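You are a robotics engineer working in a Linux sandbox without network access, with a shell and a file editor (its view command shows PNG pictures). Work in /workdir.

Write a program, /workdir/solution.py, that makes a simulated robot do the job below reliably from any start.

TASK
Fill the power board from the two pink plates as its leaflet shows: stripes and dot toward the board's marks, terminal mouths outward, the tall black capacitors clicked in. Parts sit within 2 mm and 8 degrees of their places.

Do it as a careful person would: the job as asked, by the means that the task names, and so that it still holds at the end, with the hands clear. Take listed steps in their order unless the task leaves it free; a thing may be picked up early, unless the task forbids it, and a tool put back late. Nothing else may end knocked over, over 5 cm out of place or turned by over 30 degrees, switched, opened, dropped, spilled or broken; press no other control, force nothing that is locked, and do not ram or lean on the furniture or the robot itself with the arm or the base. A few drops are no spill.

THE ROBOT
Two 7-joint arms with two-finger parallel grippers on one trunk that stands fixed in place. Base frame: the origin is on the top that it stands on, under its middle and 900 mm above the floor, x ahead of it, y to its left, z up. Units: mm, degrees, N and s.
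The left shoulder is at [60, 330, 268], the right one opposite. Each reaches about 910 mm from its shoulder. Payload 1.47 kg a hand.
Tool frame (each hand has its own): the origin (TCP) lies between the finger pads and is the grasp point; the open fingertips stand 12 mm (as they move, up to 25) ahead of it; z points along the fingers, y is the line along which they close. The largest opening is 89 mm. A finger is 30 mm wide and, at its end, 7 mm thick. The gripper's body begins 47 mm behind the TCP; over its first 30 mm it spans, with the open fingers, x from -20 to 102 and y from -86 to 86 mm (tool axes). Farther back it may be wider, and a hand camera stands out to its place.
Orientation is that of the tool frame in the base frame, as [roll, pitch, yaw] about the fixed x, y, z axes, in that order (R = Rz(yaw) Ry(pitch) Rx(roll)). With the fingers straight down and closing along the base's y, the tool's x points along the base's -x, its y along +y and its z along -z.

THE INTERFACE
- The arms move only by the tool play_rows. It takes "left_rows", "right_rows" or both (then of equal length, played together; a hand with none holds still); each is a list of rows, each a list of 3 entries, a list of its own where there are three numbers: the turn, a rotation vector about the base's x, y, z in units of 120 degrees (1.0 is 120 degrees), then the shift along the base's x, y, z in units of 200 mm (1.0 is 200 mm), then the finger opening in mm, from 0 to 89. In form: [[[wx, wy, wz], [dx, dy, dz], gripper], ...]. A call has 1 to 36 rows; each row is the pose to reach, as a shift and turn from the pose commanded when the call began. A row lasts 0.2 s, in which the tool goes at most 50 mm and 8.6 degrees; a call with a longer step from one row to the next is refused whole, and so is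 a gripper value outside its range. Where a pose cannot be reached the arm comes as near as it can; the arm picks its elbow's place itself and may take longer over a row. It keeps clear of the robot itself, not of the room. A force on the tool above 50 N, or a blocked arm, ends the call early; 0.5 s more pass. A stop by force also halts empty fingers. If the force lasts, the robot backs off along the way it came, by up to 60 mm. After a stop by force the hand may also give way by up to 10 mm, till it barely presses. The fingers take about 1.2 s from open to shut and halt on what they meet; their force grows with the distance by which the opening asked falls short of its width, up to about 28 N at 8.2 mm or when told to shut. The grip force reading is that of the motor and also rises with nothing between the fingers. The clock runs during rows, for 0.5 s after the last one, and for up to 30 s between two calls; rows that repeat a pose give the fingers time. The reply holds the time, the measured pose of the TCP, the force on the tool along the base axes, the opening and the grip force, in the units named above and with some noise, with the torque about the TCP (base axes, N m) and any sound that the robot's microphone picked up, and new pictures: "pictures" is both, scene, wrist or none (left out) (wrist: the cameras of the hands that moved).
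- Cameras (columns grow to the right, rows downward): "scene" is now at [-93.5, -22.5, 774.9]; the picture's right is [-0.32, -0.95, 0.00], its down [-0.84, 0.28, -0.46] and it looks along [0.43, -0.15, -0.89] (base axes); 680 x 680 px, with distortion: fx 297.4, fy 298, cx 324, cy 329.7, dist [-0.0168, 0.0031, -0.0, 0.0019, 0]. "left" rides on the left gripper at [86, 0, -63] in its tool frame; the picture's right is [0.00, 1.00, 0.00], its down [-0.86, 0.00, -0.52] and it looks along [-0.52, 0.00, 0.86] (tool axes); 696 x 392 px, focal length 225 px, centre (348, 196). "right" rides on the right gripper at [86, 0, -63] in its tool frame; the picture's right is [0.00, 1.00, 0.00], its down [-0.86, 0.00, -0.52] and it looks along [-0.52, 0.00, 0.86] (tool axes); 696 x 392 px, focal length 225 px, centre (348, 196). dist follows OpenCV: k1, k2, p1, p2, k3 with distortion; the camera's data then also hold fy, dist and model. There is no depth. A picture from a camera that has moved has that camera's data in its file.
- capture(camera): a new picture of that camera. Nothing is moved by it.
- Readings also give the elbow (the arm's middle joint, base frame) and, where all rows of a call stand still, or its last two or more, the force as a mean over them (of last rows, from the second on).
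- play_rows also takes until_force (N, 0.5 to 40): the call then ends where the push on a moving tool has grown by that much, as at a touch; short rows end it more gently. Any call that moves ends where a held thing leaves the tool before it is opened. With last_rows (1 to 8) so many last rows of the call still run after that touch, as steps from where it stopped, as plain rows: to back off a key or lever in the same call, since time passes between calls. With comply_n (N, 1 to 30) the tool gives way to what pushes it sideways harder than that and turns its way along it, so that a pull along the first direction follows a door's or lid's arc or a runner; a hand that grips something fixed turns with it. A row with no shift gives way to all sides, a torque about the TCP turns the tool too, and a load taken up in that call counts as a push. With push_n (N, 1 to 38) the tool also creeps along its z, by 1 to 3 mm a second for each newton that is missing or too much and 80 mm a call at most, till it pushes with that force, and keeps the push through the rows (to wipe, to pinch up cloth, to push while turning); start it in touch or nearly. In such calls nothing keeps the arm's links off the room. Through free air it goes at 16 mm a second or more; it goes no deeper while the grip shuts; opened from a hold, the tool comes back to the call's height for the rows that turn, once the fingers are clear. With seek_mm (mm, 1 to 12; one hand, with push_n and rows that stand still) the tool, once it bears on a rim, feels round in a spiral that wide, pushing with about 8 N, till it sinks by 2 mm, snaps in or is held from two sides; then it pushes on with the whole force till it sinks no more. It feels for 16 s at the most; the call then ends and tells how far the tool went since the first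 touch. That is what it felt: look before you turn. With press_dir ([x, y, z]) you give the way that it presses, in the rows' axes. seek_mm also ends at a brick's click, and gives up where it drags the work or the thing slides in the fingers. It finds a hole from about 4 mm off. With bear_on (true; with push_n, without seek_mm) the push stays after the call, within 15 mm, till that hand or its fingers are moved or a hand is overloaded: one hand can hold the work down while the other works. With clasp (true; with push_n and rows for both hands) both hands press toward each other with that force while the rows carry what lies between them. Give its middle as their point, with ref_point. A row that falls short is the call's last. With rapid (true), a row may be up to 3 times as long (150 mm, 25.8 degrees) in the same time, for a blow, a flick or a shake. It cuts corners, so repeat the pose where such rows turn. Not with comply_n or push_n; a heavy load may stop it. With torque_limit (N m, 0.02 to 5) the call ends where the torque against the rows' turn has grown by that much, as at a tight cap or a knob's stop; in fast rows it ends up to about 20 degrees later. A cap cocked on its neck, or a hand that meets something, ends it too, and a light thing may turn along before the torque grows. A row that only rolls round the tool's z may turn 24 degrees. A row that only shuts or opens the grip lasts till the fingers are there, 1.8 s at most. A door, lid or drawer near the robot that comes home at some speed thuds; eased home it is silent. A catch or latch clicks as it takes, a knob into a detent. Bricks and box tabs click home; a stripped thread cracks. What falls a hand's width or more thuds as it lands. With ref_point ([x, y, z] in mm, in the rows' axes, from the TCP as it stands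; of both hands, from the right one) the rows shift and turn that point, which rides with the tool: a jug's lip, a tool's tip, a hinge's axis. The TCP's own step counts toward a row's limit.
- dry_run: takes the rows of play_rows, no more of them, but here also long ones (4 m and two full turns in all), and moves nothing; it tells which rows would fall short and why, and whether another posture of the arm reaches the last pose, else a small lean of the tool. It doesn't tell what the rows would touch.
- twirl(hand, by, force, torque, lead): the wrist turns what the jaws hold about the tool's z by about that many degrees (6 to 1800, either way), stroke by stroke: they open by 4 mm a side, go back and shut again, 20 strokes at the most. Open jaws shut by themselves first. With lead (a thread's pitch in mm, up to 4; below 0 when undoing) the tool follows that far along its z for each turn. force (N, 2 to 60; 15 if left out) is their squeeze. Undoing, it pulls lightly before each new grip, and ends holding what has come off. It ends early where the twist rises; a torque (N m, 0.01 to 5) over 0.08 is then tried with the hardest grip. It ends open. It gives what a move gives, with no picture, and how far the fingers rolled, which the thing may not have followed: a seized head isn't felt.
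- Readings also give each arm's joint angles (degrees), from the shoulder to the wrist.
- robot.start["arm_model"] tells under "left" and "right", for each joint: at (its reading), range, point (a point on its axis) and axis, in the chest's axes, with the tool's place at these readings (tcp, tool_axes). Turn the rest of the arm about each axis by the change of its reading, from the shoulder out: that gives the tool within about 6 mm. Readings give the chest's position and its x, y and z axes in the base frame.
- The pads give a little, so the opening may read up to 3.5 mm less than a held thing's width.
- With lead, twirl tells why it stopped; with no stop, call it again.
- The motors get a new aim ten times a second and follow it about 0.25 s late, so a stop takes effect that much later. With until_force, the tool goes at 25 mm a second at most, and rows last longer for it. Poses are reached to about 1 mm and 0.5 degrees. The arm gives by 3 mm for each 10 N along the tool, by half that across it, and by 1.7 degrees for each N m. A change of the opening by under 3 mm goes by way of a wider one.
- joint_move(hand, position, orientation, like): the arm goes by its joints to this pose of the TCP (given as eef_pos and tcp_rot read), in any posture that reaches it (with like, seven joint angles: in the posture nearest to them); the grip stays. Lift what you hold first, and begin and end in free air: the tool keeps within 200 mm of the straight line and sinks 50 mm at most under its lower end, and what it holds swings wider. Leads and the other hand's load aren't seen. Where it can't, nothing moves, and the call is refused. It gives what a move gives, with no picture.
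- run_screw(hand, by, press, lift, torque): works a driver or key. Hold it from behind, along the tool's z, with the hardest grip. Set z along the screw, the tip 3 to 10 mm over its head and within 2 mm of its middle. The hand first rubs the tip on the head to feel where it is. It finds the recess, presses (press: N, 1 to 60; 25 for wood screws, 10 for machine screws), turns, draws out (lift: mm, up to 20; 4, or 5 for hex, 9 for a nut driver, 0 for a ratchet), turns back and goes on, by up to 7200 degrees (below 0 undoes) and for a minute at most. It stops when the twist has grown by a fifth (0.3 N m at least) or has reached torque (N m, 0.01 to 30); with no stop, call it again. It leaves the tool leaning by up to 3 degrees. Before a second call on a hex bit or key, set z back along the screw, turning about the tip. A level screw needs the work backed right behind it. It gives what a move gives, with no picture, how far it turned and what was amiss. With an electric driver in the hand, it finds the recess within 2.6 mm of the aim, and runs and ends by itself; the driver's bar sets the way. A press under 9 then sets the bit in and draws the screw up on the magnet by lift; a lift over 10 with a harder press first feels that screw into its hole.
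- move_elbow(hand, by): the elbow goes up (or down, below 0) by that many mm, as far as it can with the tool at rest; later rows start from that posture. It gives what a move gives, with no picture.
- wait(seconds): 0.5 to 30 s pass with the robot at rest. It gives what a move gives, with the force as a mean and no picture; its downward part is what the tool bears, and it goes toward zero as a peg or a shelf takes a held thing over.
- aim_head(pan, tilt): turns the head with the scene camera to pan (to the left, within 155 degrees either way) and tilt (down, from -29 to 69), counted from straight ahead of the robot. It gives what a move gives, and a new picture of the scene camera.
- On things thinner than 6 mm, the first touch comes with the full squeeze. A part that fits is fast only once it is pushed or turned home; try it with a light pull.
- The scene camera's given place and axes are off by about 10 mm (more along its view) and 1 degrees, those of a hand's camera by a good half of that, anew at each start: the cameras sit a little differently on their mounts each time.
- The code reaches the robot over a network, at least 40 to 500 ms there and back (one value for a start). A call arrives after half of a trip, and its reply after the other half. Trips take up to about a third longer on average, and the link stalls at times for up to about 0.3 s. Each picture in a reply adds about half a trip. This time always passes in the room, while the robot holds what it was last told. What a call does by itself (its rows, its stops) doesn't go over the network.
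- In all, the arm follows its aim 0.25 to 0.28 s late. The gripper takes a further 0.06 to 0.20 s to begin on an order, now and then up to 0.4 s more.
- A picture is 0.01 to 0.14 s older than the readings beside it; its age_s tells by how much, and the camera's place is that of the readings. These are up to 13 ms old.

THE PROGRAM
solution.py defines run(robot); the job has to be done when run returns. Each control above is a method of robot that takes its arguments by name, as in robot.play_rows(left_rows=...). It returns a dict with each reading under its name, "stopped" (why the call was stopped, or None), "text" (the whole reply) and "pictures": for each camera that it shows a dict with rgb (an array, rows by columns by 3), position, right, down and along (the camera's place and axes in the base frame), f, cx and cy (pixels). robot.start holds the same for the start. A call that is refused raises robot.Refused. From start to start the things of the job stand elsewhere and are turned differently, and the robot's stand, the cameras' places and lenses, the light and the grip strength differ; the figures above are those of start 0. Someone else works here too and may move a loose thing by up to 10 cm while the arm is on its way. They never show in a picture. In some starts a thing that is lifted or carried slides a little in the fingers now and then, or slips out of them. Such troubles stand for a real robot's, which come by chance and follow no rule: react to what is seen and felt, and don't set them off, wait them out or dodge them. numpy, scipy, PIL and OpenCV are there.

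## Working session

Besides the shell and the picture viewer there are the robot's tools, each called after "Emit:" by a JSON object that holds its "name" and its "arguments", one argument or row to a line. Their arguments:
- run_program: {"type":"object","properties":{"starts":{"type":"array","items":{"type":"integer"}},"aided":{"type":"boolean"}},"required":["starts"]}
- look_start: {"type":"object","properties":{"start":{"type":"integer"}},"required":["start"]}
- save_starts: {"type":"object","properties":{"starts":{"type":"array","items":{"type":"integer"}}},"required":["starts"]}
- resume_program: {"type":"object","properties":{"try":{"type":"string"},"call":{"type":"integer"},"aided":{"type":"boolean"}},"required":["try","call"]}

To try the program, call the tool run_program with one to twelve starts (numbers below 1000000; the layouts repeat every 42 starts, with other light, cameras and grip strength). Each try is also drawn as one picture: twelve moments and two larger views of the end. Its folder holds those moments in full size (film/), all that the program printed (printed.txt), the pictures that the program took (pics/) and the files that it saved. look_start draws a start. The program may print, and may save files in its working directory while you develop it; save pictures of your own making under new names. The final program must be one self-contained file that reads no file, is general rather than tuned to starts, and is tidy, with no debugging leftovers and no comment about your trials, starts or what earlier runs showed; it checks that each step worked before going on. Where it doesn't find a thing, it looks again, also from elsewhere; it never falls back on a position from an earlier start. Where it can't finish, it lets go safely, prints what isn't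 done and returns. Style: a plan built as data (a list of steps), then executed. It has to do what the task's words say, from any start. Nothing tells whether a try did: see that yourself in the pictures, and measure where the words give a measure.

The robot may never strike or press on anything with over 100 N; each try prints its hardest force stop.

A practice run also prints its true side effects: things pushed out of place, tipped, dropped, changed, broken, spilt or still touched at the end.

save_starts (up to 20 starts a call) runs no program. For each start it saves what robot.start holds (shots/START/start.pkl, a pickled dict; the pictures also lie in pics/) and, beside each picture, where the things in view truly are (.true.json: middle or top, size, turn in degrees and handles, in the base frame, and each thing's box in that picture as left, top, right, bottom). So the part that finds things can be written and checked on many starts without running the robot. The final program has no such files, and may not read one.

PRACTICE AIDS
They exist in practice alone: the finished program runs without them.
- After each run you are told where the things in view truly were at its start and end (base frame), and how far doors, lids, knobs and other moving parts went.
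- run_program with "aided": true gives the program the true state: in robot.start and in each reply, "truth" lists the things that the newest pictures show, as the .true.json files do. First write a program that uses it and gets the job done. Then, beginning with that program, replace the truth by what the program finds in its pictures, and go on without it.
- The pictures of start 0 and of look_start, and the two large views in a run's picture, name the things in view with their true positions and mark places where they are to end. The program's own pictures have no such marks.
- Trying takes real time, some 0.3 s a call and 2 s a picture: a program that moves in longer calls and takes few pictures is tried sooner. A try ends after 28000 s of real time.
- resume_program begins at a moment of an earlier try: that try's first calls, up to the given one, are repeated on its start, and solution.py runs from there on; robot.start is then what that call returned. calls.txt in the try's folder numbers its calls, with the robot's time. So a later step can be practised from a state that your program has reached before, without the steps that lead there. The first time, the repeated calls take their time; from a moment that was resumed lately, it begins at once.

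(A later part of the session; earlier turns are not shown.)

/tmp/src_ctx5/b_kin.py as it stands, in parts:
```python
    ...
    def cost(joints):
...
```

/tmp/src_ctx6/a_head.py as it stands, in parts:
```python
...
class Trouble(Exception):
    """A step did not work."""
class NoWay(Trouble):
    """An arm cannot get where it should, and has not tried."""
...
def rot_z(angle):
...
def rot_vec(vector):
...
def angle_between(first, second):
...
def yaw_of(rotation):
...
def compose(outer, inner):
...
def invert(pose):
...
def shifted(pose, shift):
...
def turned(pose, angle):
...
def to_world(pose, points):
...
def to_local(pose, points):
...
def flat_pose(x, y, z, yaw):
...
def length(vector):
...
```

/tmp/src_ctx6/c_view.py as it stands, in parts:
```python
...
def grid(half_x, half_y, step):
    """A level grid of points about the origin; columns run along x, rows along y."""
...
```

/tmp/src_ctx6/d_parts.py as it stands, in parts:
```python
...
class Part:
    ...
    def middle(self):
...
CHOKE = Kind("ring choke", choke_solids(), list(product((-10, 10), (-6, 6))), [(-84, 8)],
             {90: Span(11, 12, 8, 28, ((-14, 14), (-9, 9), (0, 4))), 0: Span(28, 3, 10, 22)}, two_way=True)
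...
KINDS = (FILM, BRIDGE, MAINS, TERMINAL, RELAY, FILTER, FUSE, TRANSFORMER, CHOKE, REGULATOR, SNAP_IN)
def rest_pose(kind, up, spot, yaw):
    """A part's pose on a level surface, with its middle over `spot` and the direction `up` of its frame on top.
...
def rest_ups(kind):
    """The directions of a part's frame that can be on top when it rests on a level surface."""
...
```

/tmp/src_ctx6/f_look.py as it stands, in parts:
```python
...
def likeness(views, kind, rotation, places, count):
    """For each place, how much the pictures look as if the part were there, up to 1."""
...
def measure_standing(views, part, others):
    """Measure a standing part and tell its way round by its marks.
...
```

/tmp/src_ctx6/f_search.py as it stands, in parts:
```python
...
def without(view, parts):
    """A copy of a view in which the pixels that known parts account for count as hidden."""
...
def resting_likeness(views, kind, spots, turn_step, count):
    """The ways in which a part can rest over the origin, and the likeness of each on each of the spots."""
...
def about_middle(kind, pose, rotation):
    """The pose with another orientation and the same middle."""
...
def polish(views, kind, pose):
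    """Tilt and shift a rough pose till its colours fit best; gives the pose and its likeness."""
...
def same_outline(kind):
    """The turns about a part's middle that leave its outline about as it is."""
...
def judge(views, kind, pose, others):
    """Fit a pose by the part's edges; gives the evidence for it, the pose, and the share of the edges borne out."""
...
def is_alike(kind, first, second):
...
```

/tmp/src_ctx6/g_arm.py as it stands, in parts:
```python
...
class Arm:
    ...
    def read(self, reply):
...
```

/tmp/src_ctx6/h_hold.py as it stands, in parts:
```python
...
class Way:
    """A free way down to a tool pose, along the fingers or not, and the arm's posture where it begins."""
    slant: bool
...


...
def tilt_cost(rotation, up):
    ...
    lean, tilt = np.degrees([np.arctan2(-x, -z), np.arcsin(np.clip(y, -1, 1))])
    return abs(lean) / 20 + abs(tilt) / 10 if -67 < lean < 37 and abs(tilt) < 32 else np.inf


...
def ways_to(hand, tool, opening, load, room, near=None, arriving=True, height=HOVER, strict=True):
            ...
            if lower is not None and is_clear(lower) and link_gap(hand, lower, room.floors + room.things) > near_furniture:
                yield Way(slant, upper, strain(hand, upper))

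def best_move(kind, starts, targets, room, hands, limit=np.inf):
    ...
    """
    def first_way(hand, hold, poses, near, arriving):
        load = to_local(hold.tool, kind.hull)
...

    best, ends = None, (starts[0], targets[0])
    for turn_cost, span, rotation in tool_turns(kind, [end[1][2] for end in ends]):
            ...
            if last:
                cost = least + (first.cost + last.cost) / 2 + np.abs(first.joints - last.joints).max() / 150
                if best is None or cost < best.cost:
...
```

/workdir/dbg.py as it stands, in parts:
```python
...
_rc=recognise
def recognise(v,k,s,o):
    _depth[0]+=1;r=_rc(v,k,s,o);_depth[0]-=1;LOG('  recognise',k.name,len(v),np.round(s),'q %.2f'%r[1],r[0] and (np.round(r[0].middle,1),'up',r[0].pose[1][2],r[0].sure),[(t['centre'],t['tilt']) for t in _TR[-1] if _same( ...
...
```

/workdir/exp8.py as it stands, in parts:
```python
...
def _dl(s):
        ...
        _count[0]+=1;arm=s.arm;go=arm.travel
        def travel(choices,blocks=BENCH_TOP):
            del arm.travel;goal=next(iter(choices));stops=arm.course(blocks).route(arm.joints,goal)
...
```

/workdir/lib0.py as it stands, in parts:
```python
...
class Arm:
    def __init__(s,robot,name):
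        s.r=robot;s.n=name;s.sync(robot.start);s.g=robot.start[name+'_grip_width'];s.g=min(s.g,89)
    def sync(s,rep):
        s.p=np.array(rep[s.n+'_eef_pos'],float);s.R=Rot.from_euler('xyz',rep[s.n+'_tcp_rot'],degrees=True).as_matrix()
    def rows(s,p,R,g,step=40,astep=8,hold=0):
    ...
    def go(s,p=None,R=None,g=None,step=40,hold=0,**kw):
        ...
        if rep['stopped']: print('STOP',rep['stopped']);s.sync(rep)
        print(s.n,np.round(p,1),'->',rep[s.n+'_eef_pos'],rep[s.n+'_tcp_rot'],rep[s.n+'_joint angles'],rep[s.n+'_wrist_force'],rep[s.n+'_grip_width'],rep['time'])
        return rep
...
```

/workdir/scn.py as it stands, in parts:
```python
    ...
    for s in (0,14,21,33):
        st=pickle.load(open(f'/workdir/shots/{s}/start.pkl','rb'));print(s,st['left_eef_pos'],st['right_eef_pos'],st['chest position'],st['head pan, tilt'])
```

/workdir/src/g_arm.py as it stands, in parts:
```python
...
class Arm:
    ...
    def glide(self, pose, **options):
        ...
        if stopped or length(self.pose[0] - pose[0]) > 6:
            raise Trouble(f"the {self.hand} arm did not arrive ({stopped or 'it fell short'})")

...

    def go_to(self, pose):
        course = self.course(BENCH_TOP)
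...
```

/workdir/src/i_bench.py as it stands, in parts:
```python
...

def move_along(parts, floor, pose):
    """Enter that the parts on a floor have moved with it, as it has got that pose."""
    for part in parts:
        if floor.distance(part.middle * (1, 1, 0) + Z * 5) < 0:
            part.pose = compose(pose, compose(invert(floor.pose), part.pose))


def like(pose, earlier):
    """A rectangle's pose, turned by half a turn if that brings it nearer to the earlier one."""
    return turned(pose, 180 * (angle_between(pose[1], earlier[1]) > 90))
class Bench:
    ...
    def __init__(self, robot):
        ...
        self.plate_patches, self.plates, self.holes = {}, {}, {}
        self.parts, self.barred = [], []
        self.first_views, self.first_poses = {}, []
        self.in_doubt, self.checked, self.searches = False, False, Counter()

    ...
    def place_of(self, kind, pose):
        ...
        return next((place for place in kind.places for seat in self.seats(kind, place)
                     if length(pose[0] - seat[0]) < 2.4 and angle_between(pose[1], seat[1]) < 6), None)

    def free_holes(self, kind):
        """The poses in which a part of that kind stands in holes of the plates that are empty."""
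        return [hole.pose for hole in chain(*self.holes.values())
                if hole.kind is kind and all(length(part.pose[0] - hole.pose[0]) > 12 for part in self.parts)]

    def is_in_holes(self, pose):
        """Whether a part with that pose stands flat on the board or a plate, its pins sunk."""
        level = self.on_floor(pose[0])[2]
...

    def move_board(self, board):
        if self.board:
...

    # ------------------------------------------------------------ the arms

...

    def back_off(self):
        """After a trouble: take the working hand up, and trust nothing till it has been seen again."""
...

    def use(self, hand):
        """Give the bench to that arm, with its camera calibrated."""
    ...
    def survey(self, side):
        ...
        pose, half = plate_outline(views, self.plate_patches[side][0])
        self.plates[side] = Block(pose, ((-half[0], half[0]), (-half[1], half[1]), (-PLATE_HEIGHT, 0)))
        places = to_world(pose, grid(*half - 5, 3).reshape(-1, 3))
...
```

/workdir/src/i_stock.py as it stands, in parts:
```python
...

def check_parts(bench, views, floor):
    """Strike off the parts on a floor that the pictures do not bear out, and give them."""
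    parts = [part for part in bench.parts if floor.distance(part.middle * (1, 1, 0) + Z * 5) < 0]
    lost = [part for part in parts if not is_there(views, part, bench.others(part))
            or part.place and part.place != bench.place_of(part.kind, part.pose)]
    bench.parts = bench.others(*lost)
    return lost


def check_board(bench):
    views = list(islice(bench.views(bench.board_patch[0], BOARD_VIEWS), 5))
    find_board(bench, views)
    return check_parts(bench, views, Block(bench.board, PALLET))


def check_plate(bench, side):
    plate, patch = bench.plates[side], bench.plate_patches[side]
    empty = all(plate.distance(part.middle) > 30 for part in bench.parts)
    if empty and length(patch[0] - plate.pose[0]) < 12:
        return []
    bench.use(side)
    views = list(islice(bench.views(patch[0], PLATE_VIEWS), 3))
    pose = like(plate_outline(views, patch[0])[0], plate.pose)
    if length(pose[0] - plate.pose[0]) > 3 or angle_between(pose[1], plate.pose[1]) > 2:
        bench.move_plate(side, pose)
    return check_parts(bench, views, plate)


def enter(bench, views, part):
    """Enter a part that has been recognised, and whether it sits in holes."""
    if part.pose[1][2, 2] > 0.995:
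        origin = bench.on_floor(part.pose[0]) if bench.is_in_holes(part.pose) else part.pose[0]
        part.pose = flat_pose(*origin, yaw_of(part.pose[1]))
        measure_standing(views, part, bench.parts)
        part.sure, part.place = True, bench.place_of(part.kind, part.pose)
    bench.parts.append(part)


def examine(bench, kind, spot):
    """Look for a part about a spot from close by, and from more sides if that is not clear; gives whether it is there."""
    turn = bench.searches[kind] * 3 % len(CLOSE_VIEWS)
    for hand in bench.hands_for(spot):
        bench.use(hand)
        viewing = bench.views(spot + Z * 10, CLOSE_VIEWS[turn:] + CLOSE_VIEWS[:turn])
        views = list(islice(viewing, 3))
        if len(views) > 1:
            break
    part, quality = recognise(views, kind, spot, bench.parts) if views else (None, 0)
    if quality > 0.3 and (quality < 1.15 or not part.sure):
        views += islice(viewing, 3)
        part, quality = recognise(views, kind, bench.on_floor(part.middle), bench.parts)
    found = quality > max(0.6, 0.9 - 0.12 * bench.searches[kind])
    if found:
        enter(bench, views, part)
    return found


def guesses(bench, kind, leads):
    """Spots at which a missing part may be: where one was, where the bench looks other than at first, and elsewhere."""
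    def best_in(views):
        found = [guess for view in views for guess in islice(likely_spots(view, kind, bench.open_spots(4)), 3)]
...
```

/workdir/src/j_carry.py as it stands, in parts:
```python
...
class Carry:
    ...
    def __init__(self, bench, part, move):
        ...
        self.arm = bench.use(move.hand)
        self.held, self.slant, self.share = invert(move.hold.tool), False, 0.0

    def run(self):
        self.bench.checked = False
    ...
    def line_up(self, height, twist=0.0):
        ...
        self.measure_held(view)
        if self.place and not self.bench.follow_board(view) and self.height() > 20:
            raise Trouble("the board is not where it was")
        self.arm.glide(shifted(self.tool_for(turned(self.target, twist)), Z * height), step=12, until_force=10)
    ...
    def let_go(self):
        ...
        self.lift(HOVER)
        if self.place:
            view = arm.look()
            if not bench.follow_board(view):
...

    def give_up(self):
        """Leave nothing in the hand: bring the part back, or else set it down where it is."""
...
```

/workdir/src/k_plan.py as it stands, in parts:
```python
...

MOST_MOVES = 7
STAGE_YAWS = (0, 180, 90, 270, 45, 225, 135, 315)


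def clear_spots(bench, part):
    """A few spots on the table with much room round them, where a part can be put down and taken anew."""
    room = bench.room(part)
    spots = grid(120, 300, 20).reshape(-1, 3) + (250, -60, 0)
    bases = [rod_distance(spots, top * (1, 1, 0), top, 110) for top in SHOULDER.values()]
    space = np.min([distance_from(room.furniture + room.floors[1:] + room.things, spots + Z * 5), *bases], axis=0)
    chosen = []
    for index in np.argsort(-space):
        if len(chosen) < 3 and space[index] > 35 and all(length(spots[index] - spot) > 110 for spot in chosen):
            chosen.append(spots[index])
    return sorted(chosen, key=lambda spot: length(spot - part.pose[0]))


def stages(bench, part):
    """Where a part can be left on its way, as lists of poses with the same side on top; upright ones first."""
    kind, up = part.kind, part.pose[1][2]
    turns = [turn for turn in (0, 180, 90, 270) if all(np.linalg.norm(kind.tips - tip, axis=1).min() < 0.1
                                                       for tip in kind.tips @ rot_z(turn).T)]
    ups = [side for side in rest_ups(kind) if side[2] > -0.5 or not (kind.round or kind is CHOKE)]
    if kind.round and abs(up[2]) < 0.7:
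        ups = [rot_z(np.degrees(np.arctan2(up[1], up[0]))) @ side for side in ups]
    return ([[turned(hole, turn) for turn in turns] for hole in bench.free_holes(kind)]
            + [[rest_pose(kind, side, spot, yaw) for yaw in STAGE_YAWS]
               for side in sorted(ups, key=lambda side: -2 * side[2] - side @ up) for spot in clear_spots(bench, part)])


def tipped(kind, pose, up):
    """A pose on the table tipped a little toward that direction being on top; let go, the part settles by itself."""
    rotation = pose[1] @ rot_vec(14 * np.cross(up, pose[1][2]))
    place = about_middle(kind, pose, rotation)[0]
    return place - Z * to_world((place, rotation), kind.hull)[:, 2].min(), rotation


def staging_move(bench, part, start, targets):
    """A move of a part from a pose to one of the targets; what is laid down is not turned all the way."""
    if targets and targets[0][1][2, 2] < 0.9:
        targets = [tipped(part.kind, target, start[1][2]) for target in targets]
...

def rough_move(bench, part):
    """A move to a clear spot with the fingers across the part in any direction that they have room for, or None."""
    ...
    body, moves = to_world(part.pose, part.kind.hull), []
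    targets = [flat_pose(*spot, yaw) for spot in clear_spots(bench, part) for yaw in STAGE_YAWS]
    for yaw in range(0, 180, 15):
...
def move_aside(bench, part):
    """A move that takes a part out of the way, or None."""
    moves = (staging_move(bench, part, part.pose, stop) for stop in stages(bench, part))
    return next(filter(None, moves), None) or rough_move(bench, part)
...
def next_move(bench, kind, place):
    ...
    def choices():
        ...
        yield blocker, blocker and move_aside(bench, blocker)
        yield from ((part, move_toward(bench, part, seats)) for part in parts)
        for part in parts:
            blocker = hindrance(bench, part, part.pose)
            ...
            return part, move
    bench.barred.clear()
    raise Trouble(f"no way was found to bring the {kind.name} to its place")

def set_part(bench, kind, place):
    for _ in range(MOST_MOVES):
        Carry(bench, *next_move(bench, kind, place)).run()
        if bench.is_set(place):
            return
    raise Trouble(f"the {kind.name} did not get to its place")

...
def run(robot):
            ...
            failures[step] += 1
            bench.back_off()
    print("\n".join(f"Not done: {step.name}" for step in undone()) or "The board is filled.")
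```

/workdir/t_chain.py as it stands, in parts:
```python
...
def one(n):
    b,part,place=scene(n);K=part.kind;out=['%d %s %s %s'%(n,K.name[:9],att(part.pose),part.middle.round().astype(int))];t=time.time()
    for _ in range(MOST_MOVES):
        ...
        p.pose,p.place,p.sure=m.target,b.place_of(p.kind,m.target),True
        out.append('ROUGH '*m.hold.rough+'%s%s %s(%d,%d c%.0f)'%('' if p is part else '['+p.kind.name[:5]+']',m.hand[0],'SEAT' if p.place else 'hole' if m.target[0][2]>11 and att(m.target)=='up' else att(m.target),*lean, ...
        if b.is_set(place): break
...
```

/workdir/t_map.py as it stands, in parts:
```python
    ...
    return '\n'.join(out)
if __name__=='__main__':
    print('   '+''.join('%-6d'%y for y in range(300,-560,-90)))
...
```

View /workdir/v/m185.png

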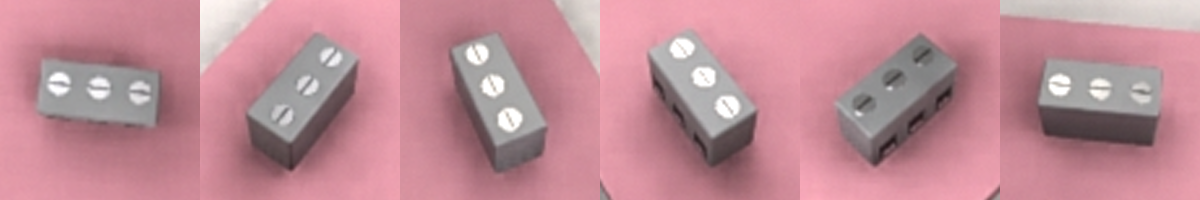

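```bash
cd /workdir && export OMP_NUM_THREADS=1 OPENBLAS_NUM_THREADS=1 && cat > ed.py <<'E'
def sub(f,a,b):
    f='/workdir/src/'+f+'.py';s=open(f).read();assert s.count(a)==1,(f,a[:80],s.count(a));open(f,'w').write(s.replace(a,b))
def swap(f,first,last,b):
    """replace from the line starting with `first` up to (not including) `last`"""
    f='/workdir/src/'+f+'.py';s=open(f).read();assert s.count(first)==1,(f,first,s.count(first));i=s.index(first);j=s.index(last,i+1) if last else len(s);open(f,'w').write(s[:i]+b+s[j:])
E
python - <<'E'
from ed import *
# ---- arm
swap('g_arm','    def travel(','    def go_to(','''    def pass_between(self, start, goal):
        """A move by the joints; if that is refused it is halved, and a short piece is made as a straight move."""
        pose = tool_pose(self.hand, goal)
        try:
            if self.swing(pose, goal):
                raise Trouble(f"the {self.hand} arm was stopped on its way ({self.reply['stopped']})")
        except NoWay:
            if np.abs(goal - start).max() < 20:
                self.glide(pose)
            else:
                self.pass_between(start, (start + goal) / 2)
                self.pass_between((start + goal) / 2, goal)

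    def travel(self, choices, blocks=BENCH_TOP):
        """Go to one of the postures by the joints, on a way that is clear of the furniture and the blocks."""
        stops = next(filter(None, (self.course(blocks).route(self.joints, goal) for goal in islice(choices, 4))), None)
        if stops is None:
            raise NoWay(f"the {self.hand} arm has no free way")
        for stop in stops:
            for joints in split_leg(self.hand, self.joints, stop):
                self.pass_between(self.joints, joints)

''')
# ---- holds
sub('h_hold','-67 < lean < 37','-67 < lean < 47')
swap('h_hold','    def first_way(','    best, ends = None','''    def best_way(hand, hold, poses, near, arriving):
        load = to_local(hold.tool, kind.hull)
        ways = ((pose, way) for pose in poses
                for way in islice(ways_to(hand, compose(pose, hold.tool), hold.opening, load, room, near, arriving), 1))
        return min(islice(ways, 4), key=lambda pair: pair[1].cost, default=(None, None))

''')
s=open('src/h_hold.py').read().replace('first_way(','best_way(');open('src/h_hold.py','w').write(s)
sub('h_hold','''    """A free way down to a tool pose, along the fingers or not, and the arm's posture where it begins."""''','''    """A free way down to a tool pose, along the fingers or not, the arm's posture where it begins, and its cost."""''')
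sub('h_hold','yield Way(slant, upper, strain(hand, upper))','yield Way(slant, upper, strain(hand, upper) / 2 + (0 if near is None else abs(upper - near).max() / 150))')
sub('h_hold','cost = least + (first.cost + last.cost) / 2 + np.abs(first.joints - last.joints).max() / 150','cost = least + first.cost + last.cost')
# ---- recognition
swap('f_search','def recognise(',None,'''def recognise(views, kind, spot, others, expected):
    """The part that best explains what lies or stands about `spot`, in any attitude, and how well: 1 or more is good.

    Poses with the pins where they are in one of the expected poses count for more.
    """
    def weighed(start):
        evidence, pose, share = judge(views, kind, start, others)
        likely = any(length(pose[0] - other[0]) < 4 and pose[1][:, 2] @ other[1][:, 2] > 0.95 for other in expected)
        return evidence + 60 * len(views) * likely, pose, share

    views = [without(view, others) for view in views]
    spots = (spot + grid(15, 15, 3)[..., None, :] + np.array([-5, 2, 10, 18])[:, None] * Z).reshape(-1, 3)
    rests, scores = resting_likeness(views, kind, spots, 20, 60)
    if scores.max() < 0.3:
        return None, 0.0
    rough, turns = [], same_outline(kind)
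    for index in np.argsort(-scores.max(axis=1)):
        pose = shifted(rests[index], spots[scores[index].argmax()])
        if len(rough) < 6 and all(length(pose[0] - other[0]) > 45 or angle_between(pose[1], other[1]) > 35 for other in rough):
            rough.append(pose)
    fits = [weighed(pose) for pose in expected + [polish(views, kind, pose)[0] for pose in rough]]
    for _ in range(2):
        best = max(fits, key=lambda fit: fit[0])[1]
        fits += [weighed(about_middle(kind, best, best[1] @ turn)) for turn in turns]
        fits += [weighed(shifted(best, side * axis)) for axis, side in product(best[1].T, (-4.5, 4.5))]
    evidence, pose, share = max(fits, key=lambda fit: fit[0])
    rival = max([fit[0] for fit in fits if not is_alike(kind, fit[1], pose)], default=0)
    quality = min(likeness(views, kind, pose[1], pose[0][None], 320)[0] / 0.55, share / 0.58, evidence / len(views) / 100)
    return Part(kind, pose, sure=evidence - rival > 100), quality
''')
# ---- bench
swap('i_bench','def move_along(','def like(','')
swap('i_bench','    def move_board(','    # ------------------------------------------------------------ the arms','''    def parts_on(self, floor):
        return [part for part in self.parts if floor.distance(part.middle * (1, 1, 0) + Z * 5) < 0]

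    def move_board(self, board):
        for part in self.parts_on(Block(self.board, PALLET)) if self.board else ():
            part.pose = compose(board, compose(invert(self.board), part.pose))
        self.board = board

''')
swap('i_bench','    def free_holes(','    def is_in_holes(','''    def free_holes(self, kind):
        """The poses in which a part of that kind stands in empty holes: of the plates, and of the board unless it clicks."""
        poses = [hole.pose for hole in chain(*self.holes.values()) if hole.kind is kind]
        poses += [self.seats(kind, place)[0] for place in kind.places if not kind.clicks]
        return [pose for pose in poses if all(length(part.pose[0] - pose[0]) > 12 for part in self.parts)]

''')
sub('i_bench','length(pose[0] - seat[0]) < 2.4 and','length(pose[0] - seat[0]) < 3.2 and')
sub('i_bench','self.parts, self.barred = [], []','self.parts, self.barred, self.staged = [], [], []')
sub('i_bench','self.in_doubt, self.checked, self.searches = False, False, Counter()','self.in_doubt, self.checked, self.mishap, self.searches = False, False, 0 * Z, Counter()')
swap('i_bench','    def back_off(','    def use(','''    def back_off(self, trouble):
        """After a trouble: take the working hand up, and unless it only found no way, trust nothing till it is seen again."""
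        self.in_doubt = self.in_doubt or not isinstance(trouble, NoWay)
        if self.working:
            self.mishap = self.working.pose[0]
            with suppress(Trouble):
                self.working.rise()

''')
sub('i_bench','''        self.plates[side] = Block(pose,''','''        pose = like(pose, self.plates[side].pose) if side in self.plates else pose
        self.plates[side] = Block(pose,''')
# ---- stock
swap('i_stock','def check_parts(','def enter(','''def check_parts(bench, views, floor):
    """Strike off the parts on a floor that the pictures do not bear out, and give them."""
    lost = [part for part in bench.parts_on(floor) if not is_there(views, part, bench.others(part))
            or part.place and part.place != bench.place_of(part.kind, part.pose)]
    bench.parts = bench.others(*lost)
    return lost


def check_board(bench):
    views = list(islice(bench.views(bench.board_patch[0], BOARD_VIEWS), 4))
    find_board(bench, views)
    return check_parts(bench, views, Block(bench.board, PALLET))


def check_plate(bench, side):
    """Check the parts in a plate near which something went wrong, and survey it anew if it has been moved."""
    plate, patch = bench.plates[side], bench.plate_patches[side]
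    parts, moved = bench.parts_on(plate), length(patch[0] - plate.pose[0]) > 20
    if parts and (moved or plate.distance(bench.mishap * (1, 1, 0)) < 100):
        bench.use(side)
        lost = check_parts(bench, list(islice(bench.views(plate.pose[0], PLATE_VIEWS), 3)), plate)
        if len(lost) <= len(parts) / 2:
            return lost
    elif not moved:
        return []
    bench.parts = bench.others(*parts)
    bench.survey(side)
    return []


''')
swap('i_stock','def enter(','def guesses(','''def enter(bench, views, part):
    """Enter a part that has been recognised; only of one that stands is it taken as sure which way round it is."""
    part.sure = part.pose[1][2, 2] > 0.995
    if part.sure:
        origin = bench.on_floor(part.pose[0]) if bench.is_in_holes(part.pose) else part.pose[0]
        part.pose = flat_pose(*origin, yaw_of(part.pose[1]))
        measure_standing(views, part, bench.parts)
        part.place = bench.place_of(part.kind, part.pose)
    bench.parts.append(part)


def examine(bench, kind, spot, expected=()):
    """Look for a part about a spot from close by, and from more sides if that is not clear; gives whether it is there."""
    turn = bench.searches[kind] * 3 % len(CLOSE_VIEWS)
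    expected = [*expected, *(hole for hole in bench.free_holes(kind) if length(hole[0] - spot) < 25)]
    for hand in bench.hands_for(spot):
        bench.use(hand)
        viewing = bench.views(spot + Z * 10, CLOSE_VIEWS[turn:] + CLOSE_VIEWS[:turn])
        views = list(islice(viewing, 3))
        if len(views) > 1:
            break
    part, quality = recognise(views, kind, spot, bench.parts, expected) if views else (None, 0)
    if quality > 0.3 and (quality < 1.15 or not part.sure):
        views += islice(viewing, 3)
        part, quality = recognise(views, kind, bench.on_floor(part.middle), bench.parts, expected)
    found = quality > max(0.6, 0.9 - 0.12 * bench.searches[kind])
    if found:
        enter(bench, views, part)
    return found


''')
# ---- carry
sub('j_carry','''        self.held, self.slant, self.share = invert(move.hold.tool), False, 0.0
''','''        self.held, self.slant, self.share = invert(move.hold.tool), False, 0.0
        self.just_checked = bench.checked
''')
sub('j_carry','''        if self.place and not self.bench.follow_board(view) and self.height() > 20:
''','''        should_show = self.height() > 20 and view.pose[1][2, 2] < -0.75 and not self.just_checked
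        if self.place and not self.bench.follow_board(view) and should_show:
''')
swap('j_carry','        if self.place:\n            view = arm.look()','    def give_up(','''        if self.place and part.sure:
            view = arm.look()
            if not bench.follow_board(view):
                bench.follow_board(view, shifted(bench.board, drag))
            part.pose = self.target
            if self.find_from_above(view):
                part.place = bench.place_of(self.kind, part.pose)
                bench.parts.append(part)
                return
        if not examine(bench, self.kind, bench.on_floor(to_world(self.target, self.kind.middle)), [self.target]):
            raise Trouble(f"the {self.kind.name} did not stay as it was put")

''')
# ---- plan
swap('k_plan','MOST_MOVES = 7','def rough_move(','''MOST_MOVES = 7
STAGE_YAWS = range(0, 360, 20)
HANDIEST_SPOT = np.array([280.0, -110, 0])


def clear_spots(bench, part, on_board=True):
    """Spots on the table, the plates or the board with room round them, where a part can be put down and taken anew."""
    room = bench.room(part)
    spots = bench.on_floor(grid(130, 330, 10).reshape(-1, 3) + HANDIEST_SPOT)
    rims = [abs(box_distance(to_local(floor.pose, spots), (*floor.ranges[:2], (-999, 999)))) for floor in room.floors[1:]]
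    bases = [rod_distance(spots, top * (1, 1, 0), top, 110) for top in SHOULDER.values()]
    space = np.min([distance_from(room.furniture + room.things, spots + Z * 5), *rims, *bases], axis=0)
    space -= length(np.ptp(part.kind.hull, axis=0)) / 2
    usable = (space > 8) & (on_board | (spots[:, 2] < PLATE_HEIGHT + 2))
    merit = np.minimum(space, 35) - np.linalg.norm(spots - HANDIEST_SPOT, axis=1) / 8
    chosen = []
    for spot in spots[usable][np.argsort(-merit[usable])]:
        if len(chosen) < 8 and all(length(spot - other) > 55 for other in chosen):
            chosen.append(spot)
    return chosen


def stages(bench, part, on_board=True):
    """Where a part can be left on its way and has not been yet, as lists of poses with the same side on top."""
    kind, up = part.kind, part.pose[1][2]
    turns = [turn for turn in (0, 180, 90, 270) if all(np.linalg.norm(kind.tips - tip, axis=1).min() < 0.1
                                                       for tip in kind.tips @ rot_z(turn).T)]
    ups = [side for side in rest_ups(kind) if side[2] > -0.5 or not (kind.round or kind is CHOKE)]
    if kind.round and abs(up[2]) < 0.7:
        ups = [rot_z(np.degrees(np.arctan2(up[1], up[0]))) @ side for side in ups]
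    spots = clear_spots(bench, part, on_board)
    stops = [[turned(hole, turn) for turn in turns] for hole in bench.free_holes(kind)
             if on_board or hole[0][2] < PLATE_HEIGHT + 2]
    stops += [[rest_pose(kind, side, spot, yaw) for spot, yaw in product(spots, STAGE_YAWS)]
              for side in sorted(ups, key=lambda side: -2 * side[2] - side @ up)]
    return [poses for stop in stops if (poses := unlike(stop, bench.staged + [part.pose]))]


def unlike(poses, others):
    return [pose for pose in poses
            if all(length(pose[0] - other[0]) > 25 or angle_between(pose[1], other[1]) > 30 for other in others)]


def tipped(kind, pose, up):
    """A pose at rest tipped a little toward that direction being on top; let go, the part settles by itself."""
    rotation = pose[1] @ rot_vec(14 * np.cross(up, pose[1][2]))
    place = about_middle(kind, pose, rotation)[0]
    return place + Z * (to_world(pose, kind.hull)[:, 2].min() - to_world((place, rotation), kind.hull)[:, 2].min()), rotation


def staging_move(bench, part, starts, targets):
    """A move of a part from one of the starts to one of the targets; what is laid down is not turned all the way."""
    if targets[0][1][2, 2] < 0.9:
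        targets = [tipped(part.kind, target, starts[0][1][2]) for target in targets]
    return best_move(part.kind, starts, targets, bench.room(part), bench.hands_for(starts[0][0]))


def good_starts(bench, part, stop, goals):
    """A few poses of a stop from which one move leads to any of the goals."""
    for goal in goals:
        poses = stop
        for _ in range(3):
            move = poses and staging_move(bench, part, poses, goal)
            if not move:
                break
            yield move.start
            poses = unlike(poses, [move.start])


def moves_toward(bench, part, seats):
    """Moves that bring a part to one of the seats, and then such that leave one more move to do, two more, and so on."""
    yield staging_move(bench, part, [part.pose], seats)
    goals, stops = [seats], stages(bench, part)
    while goals:
        nearer, farther = [], []
        for stop in stops:
            start = None
            for start in good_starts(bench, part, stop, goals):
                yield staging_move(bench, part, [part.pose], [start])
            (nearer if start else farther).append(stop)
        turned_over = [stop for stop in nearer if stop[0][1][2] @ part.pose[1][2] < 0.95]
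        yield from (staging_move(bench, part, [part.pose], stop) for stop in turned_over)
        goals, stops = nearer, farther


''')
sub('k_plan','''for spot in clear_spots(bench, part) for yaw in STAGE_YAWS]''','''for spot in clear_spots(bench, part) for yaw in STAGE_YAWS[::3]]''')
sub('k_plan','''    moves = (staging_move(bench, part, part.pose, stop) for stop in stages(bench, part))''','''    moves = (staging_move(bench, part, [part.pose], stop) for stop in stages(bench, part, on_board=False))''')
sub('k_plan','''        yield from ((part, move_toward(bench, part, seats)) for part in parts)
''','''        for part in parts:
            if kind.clicks and not part.sure:
                for hole in bench.free_holes(kind):
                    yield part, staging_move(bench, part, [part.pose], [hole, turned(hole, 180)])
            if best_move(kind, [part.pose], [part.pose], bench.room(part), bench.hands_for(part.pose[0])):
                yield from ((part, move) for move in moves_toward(bench, part, seats))
''')
sub('k_plan','''    bench.barred.clear()
''','''    bench.barred, bench.staged = [], []
''')
sub('k_plan','''        Carry(bench, *next_move(bench, kind, place)).run()
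        if bench.is_set(place):
            return
''','''        part, move = next_move(bench, kind, place)
        Carry(bench, part, move).run()
        if bench.is_set(place):
            bench.staged.clear()
            return
        if not bench.is_in_holes(move.target):
            bench.staged.append(move.target)
''')
sub('k_plan','bench.back_off()','bench.back_off(trouble)')
E
python build.py; cat > t_sim.py <<'E'
"""t_sim.py FIRST LAST [v]: random drops, the real planner/Carry/Arm on a kinematic stand-in robot"""
import sys,time,re
from layouts import *
import dev as M
from multiprocessing import Pool
class Fake:
    class Refused(Exception): pass
    def __init__(s):
        s.q={h:PARKED[h].copy() for h in PARKED};s.g={h:88. for h in PARKED};s.width=0;s.n=0;s.start=s.rep()
    def rep(s,stopped=None):
        r=dict(stopped=stopped,text='',time=0)
        for h,q in s.q.items():
            p=tool_pose(h,q);r.update({h+'_eef_pos':p[0],h+'_tcp_rot':Rotation.from_matrix(p[1]).as_euler('xyz',degrees=True),h+'_joint angles':q,h+'_grip_width':s.g[h],h+'_wrist_force':np.zeros(3)})
        return r
    def joint_move(s,hand,position,orientation,like): s.q[hand]=np.array(like);s.n+=1;return s.rep()
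    def play_rows(s,**k):
        h='left' if 'left_rows' in k else 'right';p=tool_pose(h,s.q[h])
        for w,d,g in k[h+'_rows']:
            q=follow(h,s.q[h],(p[0]+np.array(d)*200,rot_vec(np.array(w)*120)@p[1]))
            if q is None: return s.rep('fell short')
            s.q[h]=q;s.g[h]=g if g else s.width
        return s.rep()
def world(s):
    board,parts,plates=layout(s);r=Fake();b=Bench(r);b.board,b.parts,b.plates=board,parts,dict(zip(PARKED,plates));b.calibrated=set(PARKED)
    b.holes={'left':[Part(p.kind,p.pose) for p in parts[:7]],'right':[Part(p.kind,p.pose) for p in parts[7:]]};F=b.furniture;furnish(b,table_of(s));F[:]=b.furniture;b.furniture=F
    return b,r
Arm.look=lambda s:None
Carry.measure_held=lambda *a:None;Carry.find_from_above=lambda *a:True;Bench.follow_board=lambda *a:True
def _lu(s,height,twist=0): s.arm.glide(shifted(s.tool_for(s.target),Z*height))
Carry.line_up=_lu;Carry.insert=lambda s:s.line_up(0);Carry.put_down=lambda s,d:s.line_up(0)
RNG=[None];NOTE=[]
def _ex(b,kind,spot,expected=()):
    n=0
    for hand in b.hands_for(spot):
        b.use(hand);n=len(list(islice(b.views(spot+Z*10,CLOSE_VIEWS),3)))
        if n>1: break
    if n<2: NOTE.append('FEWVIEWS')
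    p=expected[0];r=RNG[0]
    if not b.is_in_holes(p):
        up=p[1][2]
        up=up*(1,1,0)/length(up[:2]) if kind.round and abs(up[2])<.7 else max(rest_ups(kind),key=lambda u:u@up)
        ax=np.cross(p[1]@up,Z);R=rot_z(r.normal(0,2))@rot_vec(np.degrees(ax))@p[1];mid=b.on_floor(to_world(p,kind.middle))+np.r_[r.normal(0,1.2,2),0]
        o=mid-(R@kind.middle)*(1,1,0);p=(o+Z*(mid[2]-to_world((o,R),kind.hull)[:,2].min()),R)
    b.parts.append(Part(kind,p,p[1][2,2]>.99,b.place_of(kind,p)));return True
M.examine=_ex
def scene(n):
    r=RNG[0]=np.random.default_rng(n);b,rob=world(n%42);steps=[(k,p) for k in KINDS for p in k.places];i=r.integers(len(steps))
    for kind,place in steps[:i]:
        p=next(p for p in b.parts if p.kind is kind and not p.place);p.pose,p.place=b.seats(kind,place)[0],place
    K,place=steps[i];p=next(p for p in b.parts if p.kind is K and not p.place);b.forget(p);seat=b.seats(K,place)[0];room=b.room()
    while True:
        f=r.uniform();spot=b.on_floor(p.pose[0]*f+seat[0]*(1-f)+np.r_[r.normal(0,35,2),0]);U=rest_ups(K)
        up=U[r.integers(6 if K.round else 4)] if r.random()<.78 else U[-1-r.integers(1+(len(K.pins)>2))]
        if K is CHOKE and up[2]<-.5: continue
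        if K.round and abs(up[2])<.5: up=rot_z(r.uniform(0,60))@up
        pose=rest_pose(K,up,spot,r.uniform(0,360));H=to_world(pose,K.hull)
        if gap(room.things+room.floors+room.furniture,H)>-.3 and np.ptp(b.on_floor(H)[:,2])<1 and H[:,1].min()>b.table[0][1]: break
    b.parts.append(Part(K,pose,up[2]>.5));return b,rob,K,place
def att(p):
    z=p[1][2,2];return 'up' if z>.9 else 'down' if z<-.9 else 'side'
def one(n):
    b,rob,K,place=scene(n);part=b.parts[-1];out=['%d %s %s %s'%(n,K.name[:9],att(part.pose),part.middle.round().astype(int))];t=time.time();NOTE.clear();cnt=[0]
    def run(s):
        m=s._m;p=s.part;rob.width=s.hold.width;cnt[0]+=1;lean=[np.degrees(np.arcsin(-compose(x,m.hold.tool)[1][2,0])) for x in (m.start,m.target)]
        out.append('ROUGH '*m.hold.rough+'%s%s %s(%d,%d c%.0f)'%('' if p.kind is K else '['+p.kind.name[:5]+']',m.hand[0],'SEAT' if s.place else 'hole' if b.is_in_holes(m.target) else att(m.target),*lean,m.cost));_run(s)
    Carry.run=run
    for k in range(4):
        try: set_part(b,K,place);break
        except Trouble as e: out.append('!'+str(e)[:34]);b.back_off(e)
    else: out.append('FAIL')
    return ' '.join(out+NOTE)+' %.0fs'%(time.time()-t),cnt[0]
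_run=Carry.run;_ci=Carry.__init__
def _c(s,b,p,m): s._m=m;_ci(s,b,p,m)
Carry.__init__=_c
if __name__=='__main__':
    N=range(int(sys.argv[1]),int(sys.argv[2])) if len(sys.argv)==3 else [int(a) for a in sys.argv[2:]]
    for r,c in Pool(2).imap_unordered(one,N): print(r,flush=True)
E
timeout 500 python t_sim.py 0 16
```

```text
1 filter ca side [ 346 -289   27] r SEAT(-50,39 c18) !the right arm has no free way r SEAT(0,0 c3) !the right arm has no free way r SEAT(-5,-5 c3) 34s
0 regulator down [ 350 -209   38] l side(20,-55 c11) !the left arm has no free way r side(29,-46 c19) !the right arm has no free way !no regulator was found !no regulator was found FAIL 43s
3 ring chok side [311 -58   9] ROUGH l side(0,0 c19) l hole(-55,35 c12) l SEAT(0,0 c1) 13s
2 regulator side [ 333 -313   29] l side(-20,-20 c18) r SEAT(-65,25 c16) !the right arm has no free way l hole(-60,29 c11) !the left arm has no free way l hole(-45,45 c14) l SEAT(0,0 c2) 32s
5 fuse hold side [ 172 -472   19] r hole(-65,25 c16) r SEAT(0,0 c2) 3s
6 output re side [ 179 -339   14] r up(-65,25 c13) r SEAT(0,0 c2) 5s
7 snap-in c side [ 317 -447   24] r hole(25,-65 c7) r SEAT(0,0 c3) 6s
4 transform side [406 -16  18] r side(20,20 c10) !the right arm has no free way r down(-45,31 c15) !the right arm has no free way r down(-40,36 c18) !the right arm has no free way l down(24,-51 c9) r side(-54,21 c13) !the right arm has no free way FAIL 134s
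9 output re side [ 304 -432   26] r SEAT(-65,25 c10) 2s
10 ring chok up [367  47  33] l SEAT(0,0 c2) 1s
8 transform side [435 -72  21] !no way was found to bring the tran !no way was found to bring the tran !no way was found to bring the tran !no way was found to bring the tran FAIL 114s
12 filter ca down [ 358 -299   31] r side(-65,10 c15) r SEAT(25,-65 c15) 14s
13 snap-in c side [ 343 -223   31] r hole(35,-55 c10) r SEAT(0,0 c2) 2s
11 bridge re side [ 277 -126   28] l hole(25,-65 c15) !the left arm has no free way r hole(25,-65 c23) !the right arm has no free way !no bridge rectifier was found !no bridge rectifier was found FAIL 20s
15 snap-in c side [ 290 -479   24] r hole(25,-65 c7) r SEAT(0,0 c2) 3s
14 bridge re side [ 286 -170   28] l side(0,0 c5) r hole(25,-65 c22) l SEAT(0,0 c2) 14s
```

```bash
cd /workdir
ls -la src solution.py t_sim.py | head -30; sed -n '/def by_ways/,/^def split_leg/p' src/b_kin.py | head -5
```

```text
-rw-r--r-- 1 agent agent 113063 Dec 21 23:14 solution.py
-rw-r--r-- 1 agent agent   4724 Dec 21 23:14 t_sim.py

src:
total 148
drwxr-xr-x 2 agent agent  4096 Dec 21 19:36 .
drwxr-xr-x 9 agent agent  4096 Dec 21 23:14 ..
-rw-r--r-- 1 agent agent  2509 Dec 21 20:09 a_head.py
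-rw-r--r-- 1 agent agent 13269 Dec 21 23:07 b_kin.py
-rw-r--r-- 1 agent agent  6058 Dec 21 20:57 c_view.py
-rw-r--r-- 1 agent agent  9983 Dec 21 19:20 d_parts.py
-rw-r--r-- 1 agent agent  4777 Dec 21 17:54 e_board.py
-rw-r--r-- 1 agent agent  5026 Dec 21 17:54 f_fit.py
-rw-r--r-- 1 agent agent 10069 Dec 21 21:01 f_look.py
-rw-r--r-- 1 agent agent  7759 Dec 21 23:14 f_search.py
-rw-r--r-- 1 agent agent  6089 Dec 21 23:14 g_arm.py
-rw-r--r-- 1 agent agent  7884 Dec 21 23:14 h_hold.py
-rw-r--r-- 1 agent agent 13695 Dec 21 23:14 i_bench.py
-rw-r--r-- 1 agent agent  5612 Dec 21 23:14 i_stock.py
-rw-r--r-- 1 agent agent 10256 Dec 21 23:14 j_carry.py
-rw-r--r-- 1 agent agent 10077 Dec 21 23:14 k_plan.py
    def by_ways(self, start, goal):
        """Postures near the direct way, higher or nearer to the bench's open middle, each with a cost."""
        heights = [tool_pose(self.hand, joints)[0][2] for joints in (start, goal)]
        for share in np.linspace(0, 1, 5):
            joints = start + share * (goal - start)
```

```bash
cd /workdir; ls; wc -l src/*.py
```

```text
build.py
cal008.pkl
cams009.pkl
ctx.py
dbg.py
dev.py
drops.py
ed.py
exp1.py
exp2.py
exp3.py
exp4.py
exp5.py
exp6.py
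exp7.py
exp8.py
exp9.py
geo.py
kin.py
layouts.py
lib0.py
lib1.py
montage.py
pics
prep011.pkl
prep011.py
rec.pkl
refs.py
runs
scn.py
seeks.py
shots
solution.py
src
src_old
start0
summ.py
t_a.py
t_b.py
t_cal.py
t_cal2.py
t_chain.py
t_col.py
t_dims.py
t_find.py
t_flip.py
t_map.py
t_neg.py
t_ov.py
t_plan.py
t_probe.py
t_probe2.py
t_probe3.py
t_rec.py
t_sim.py
t_stand.py
v
   100 src/a_head.py
   264 src/b_kin.py
   128 src/c_view.py
   226 src/d_parts.py
    95 src/e_board.py
   101 src/f_fit.py
   188 src/f_look.py
   141 src/f_search.py
   128 src/g_arm.py
   170 src/h_hold.py
   262 src/i_bench.py
   123 src/i_stock.py
   224 src/j_carry.py
   208 src/k_plan.py
  2358 total
```

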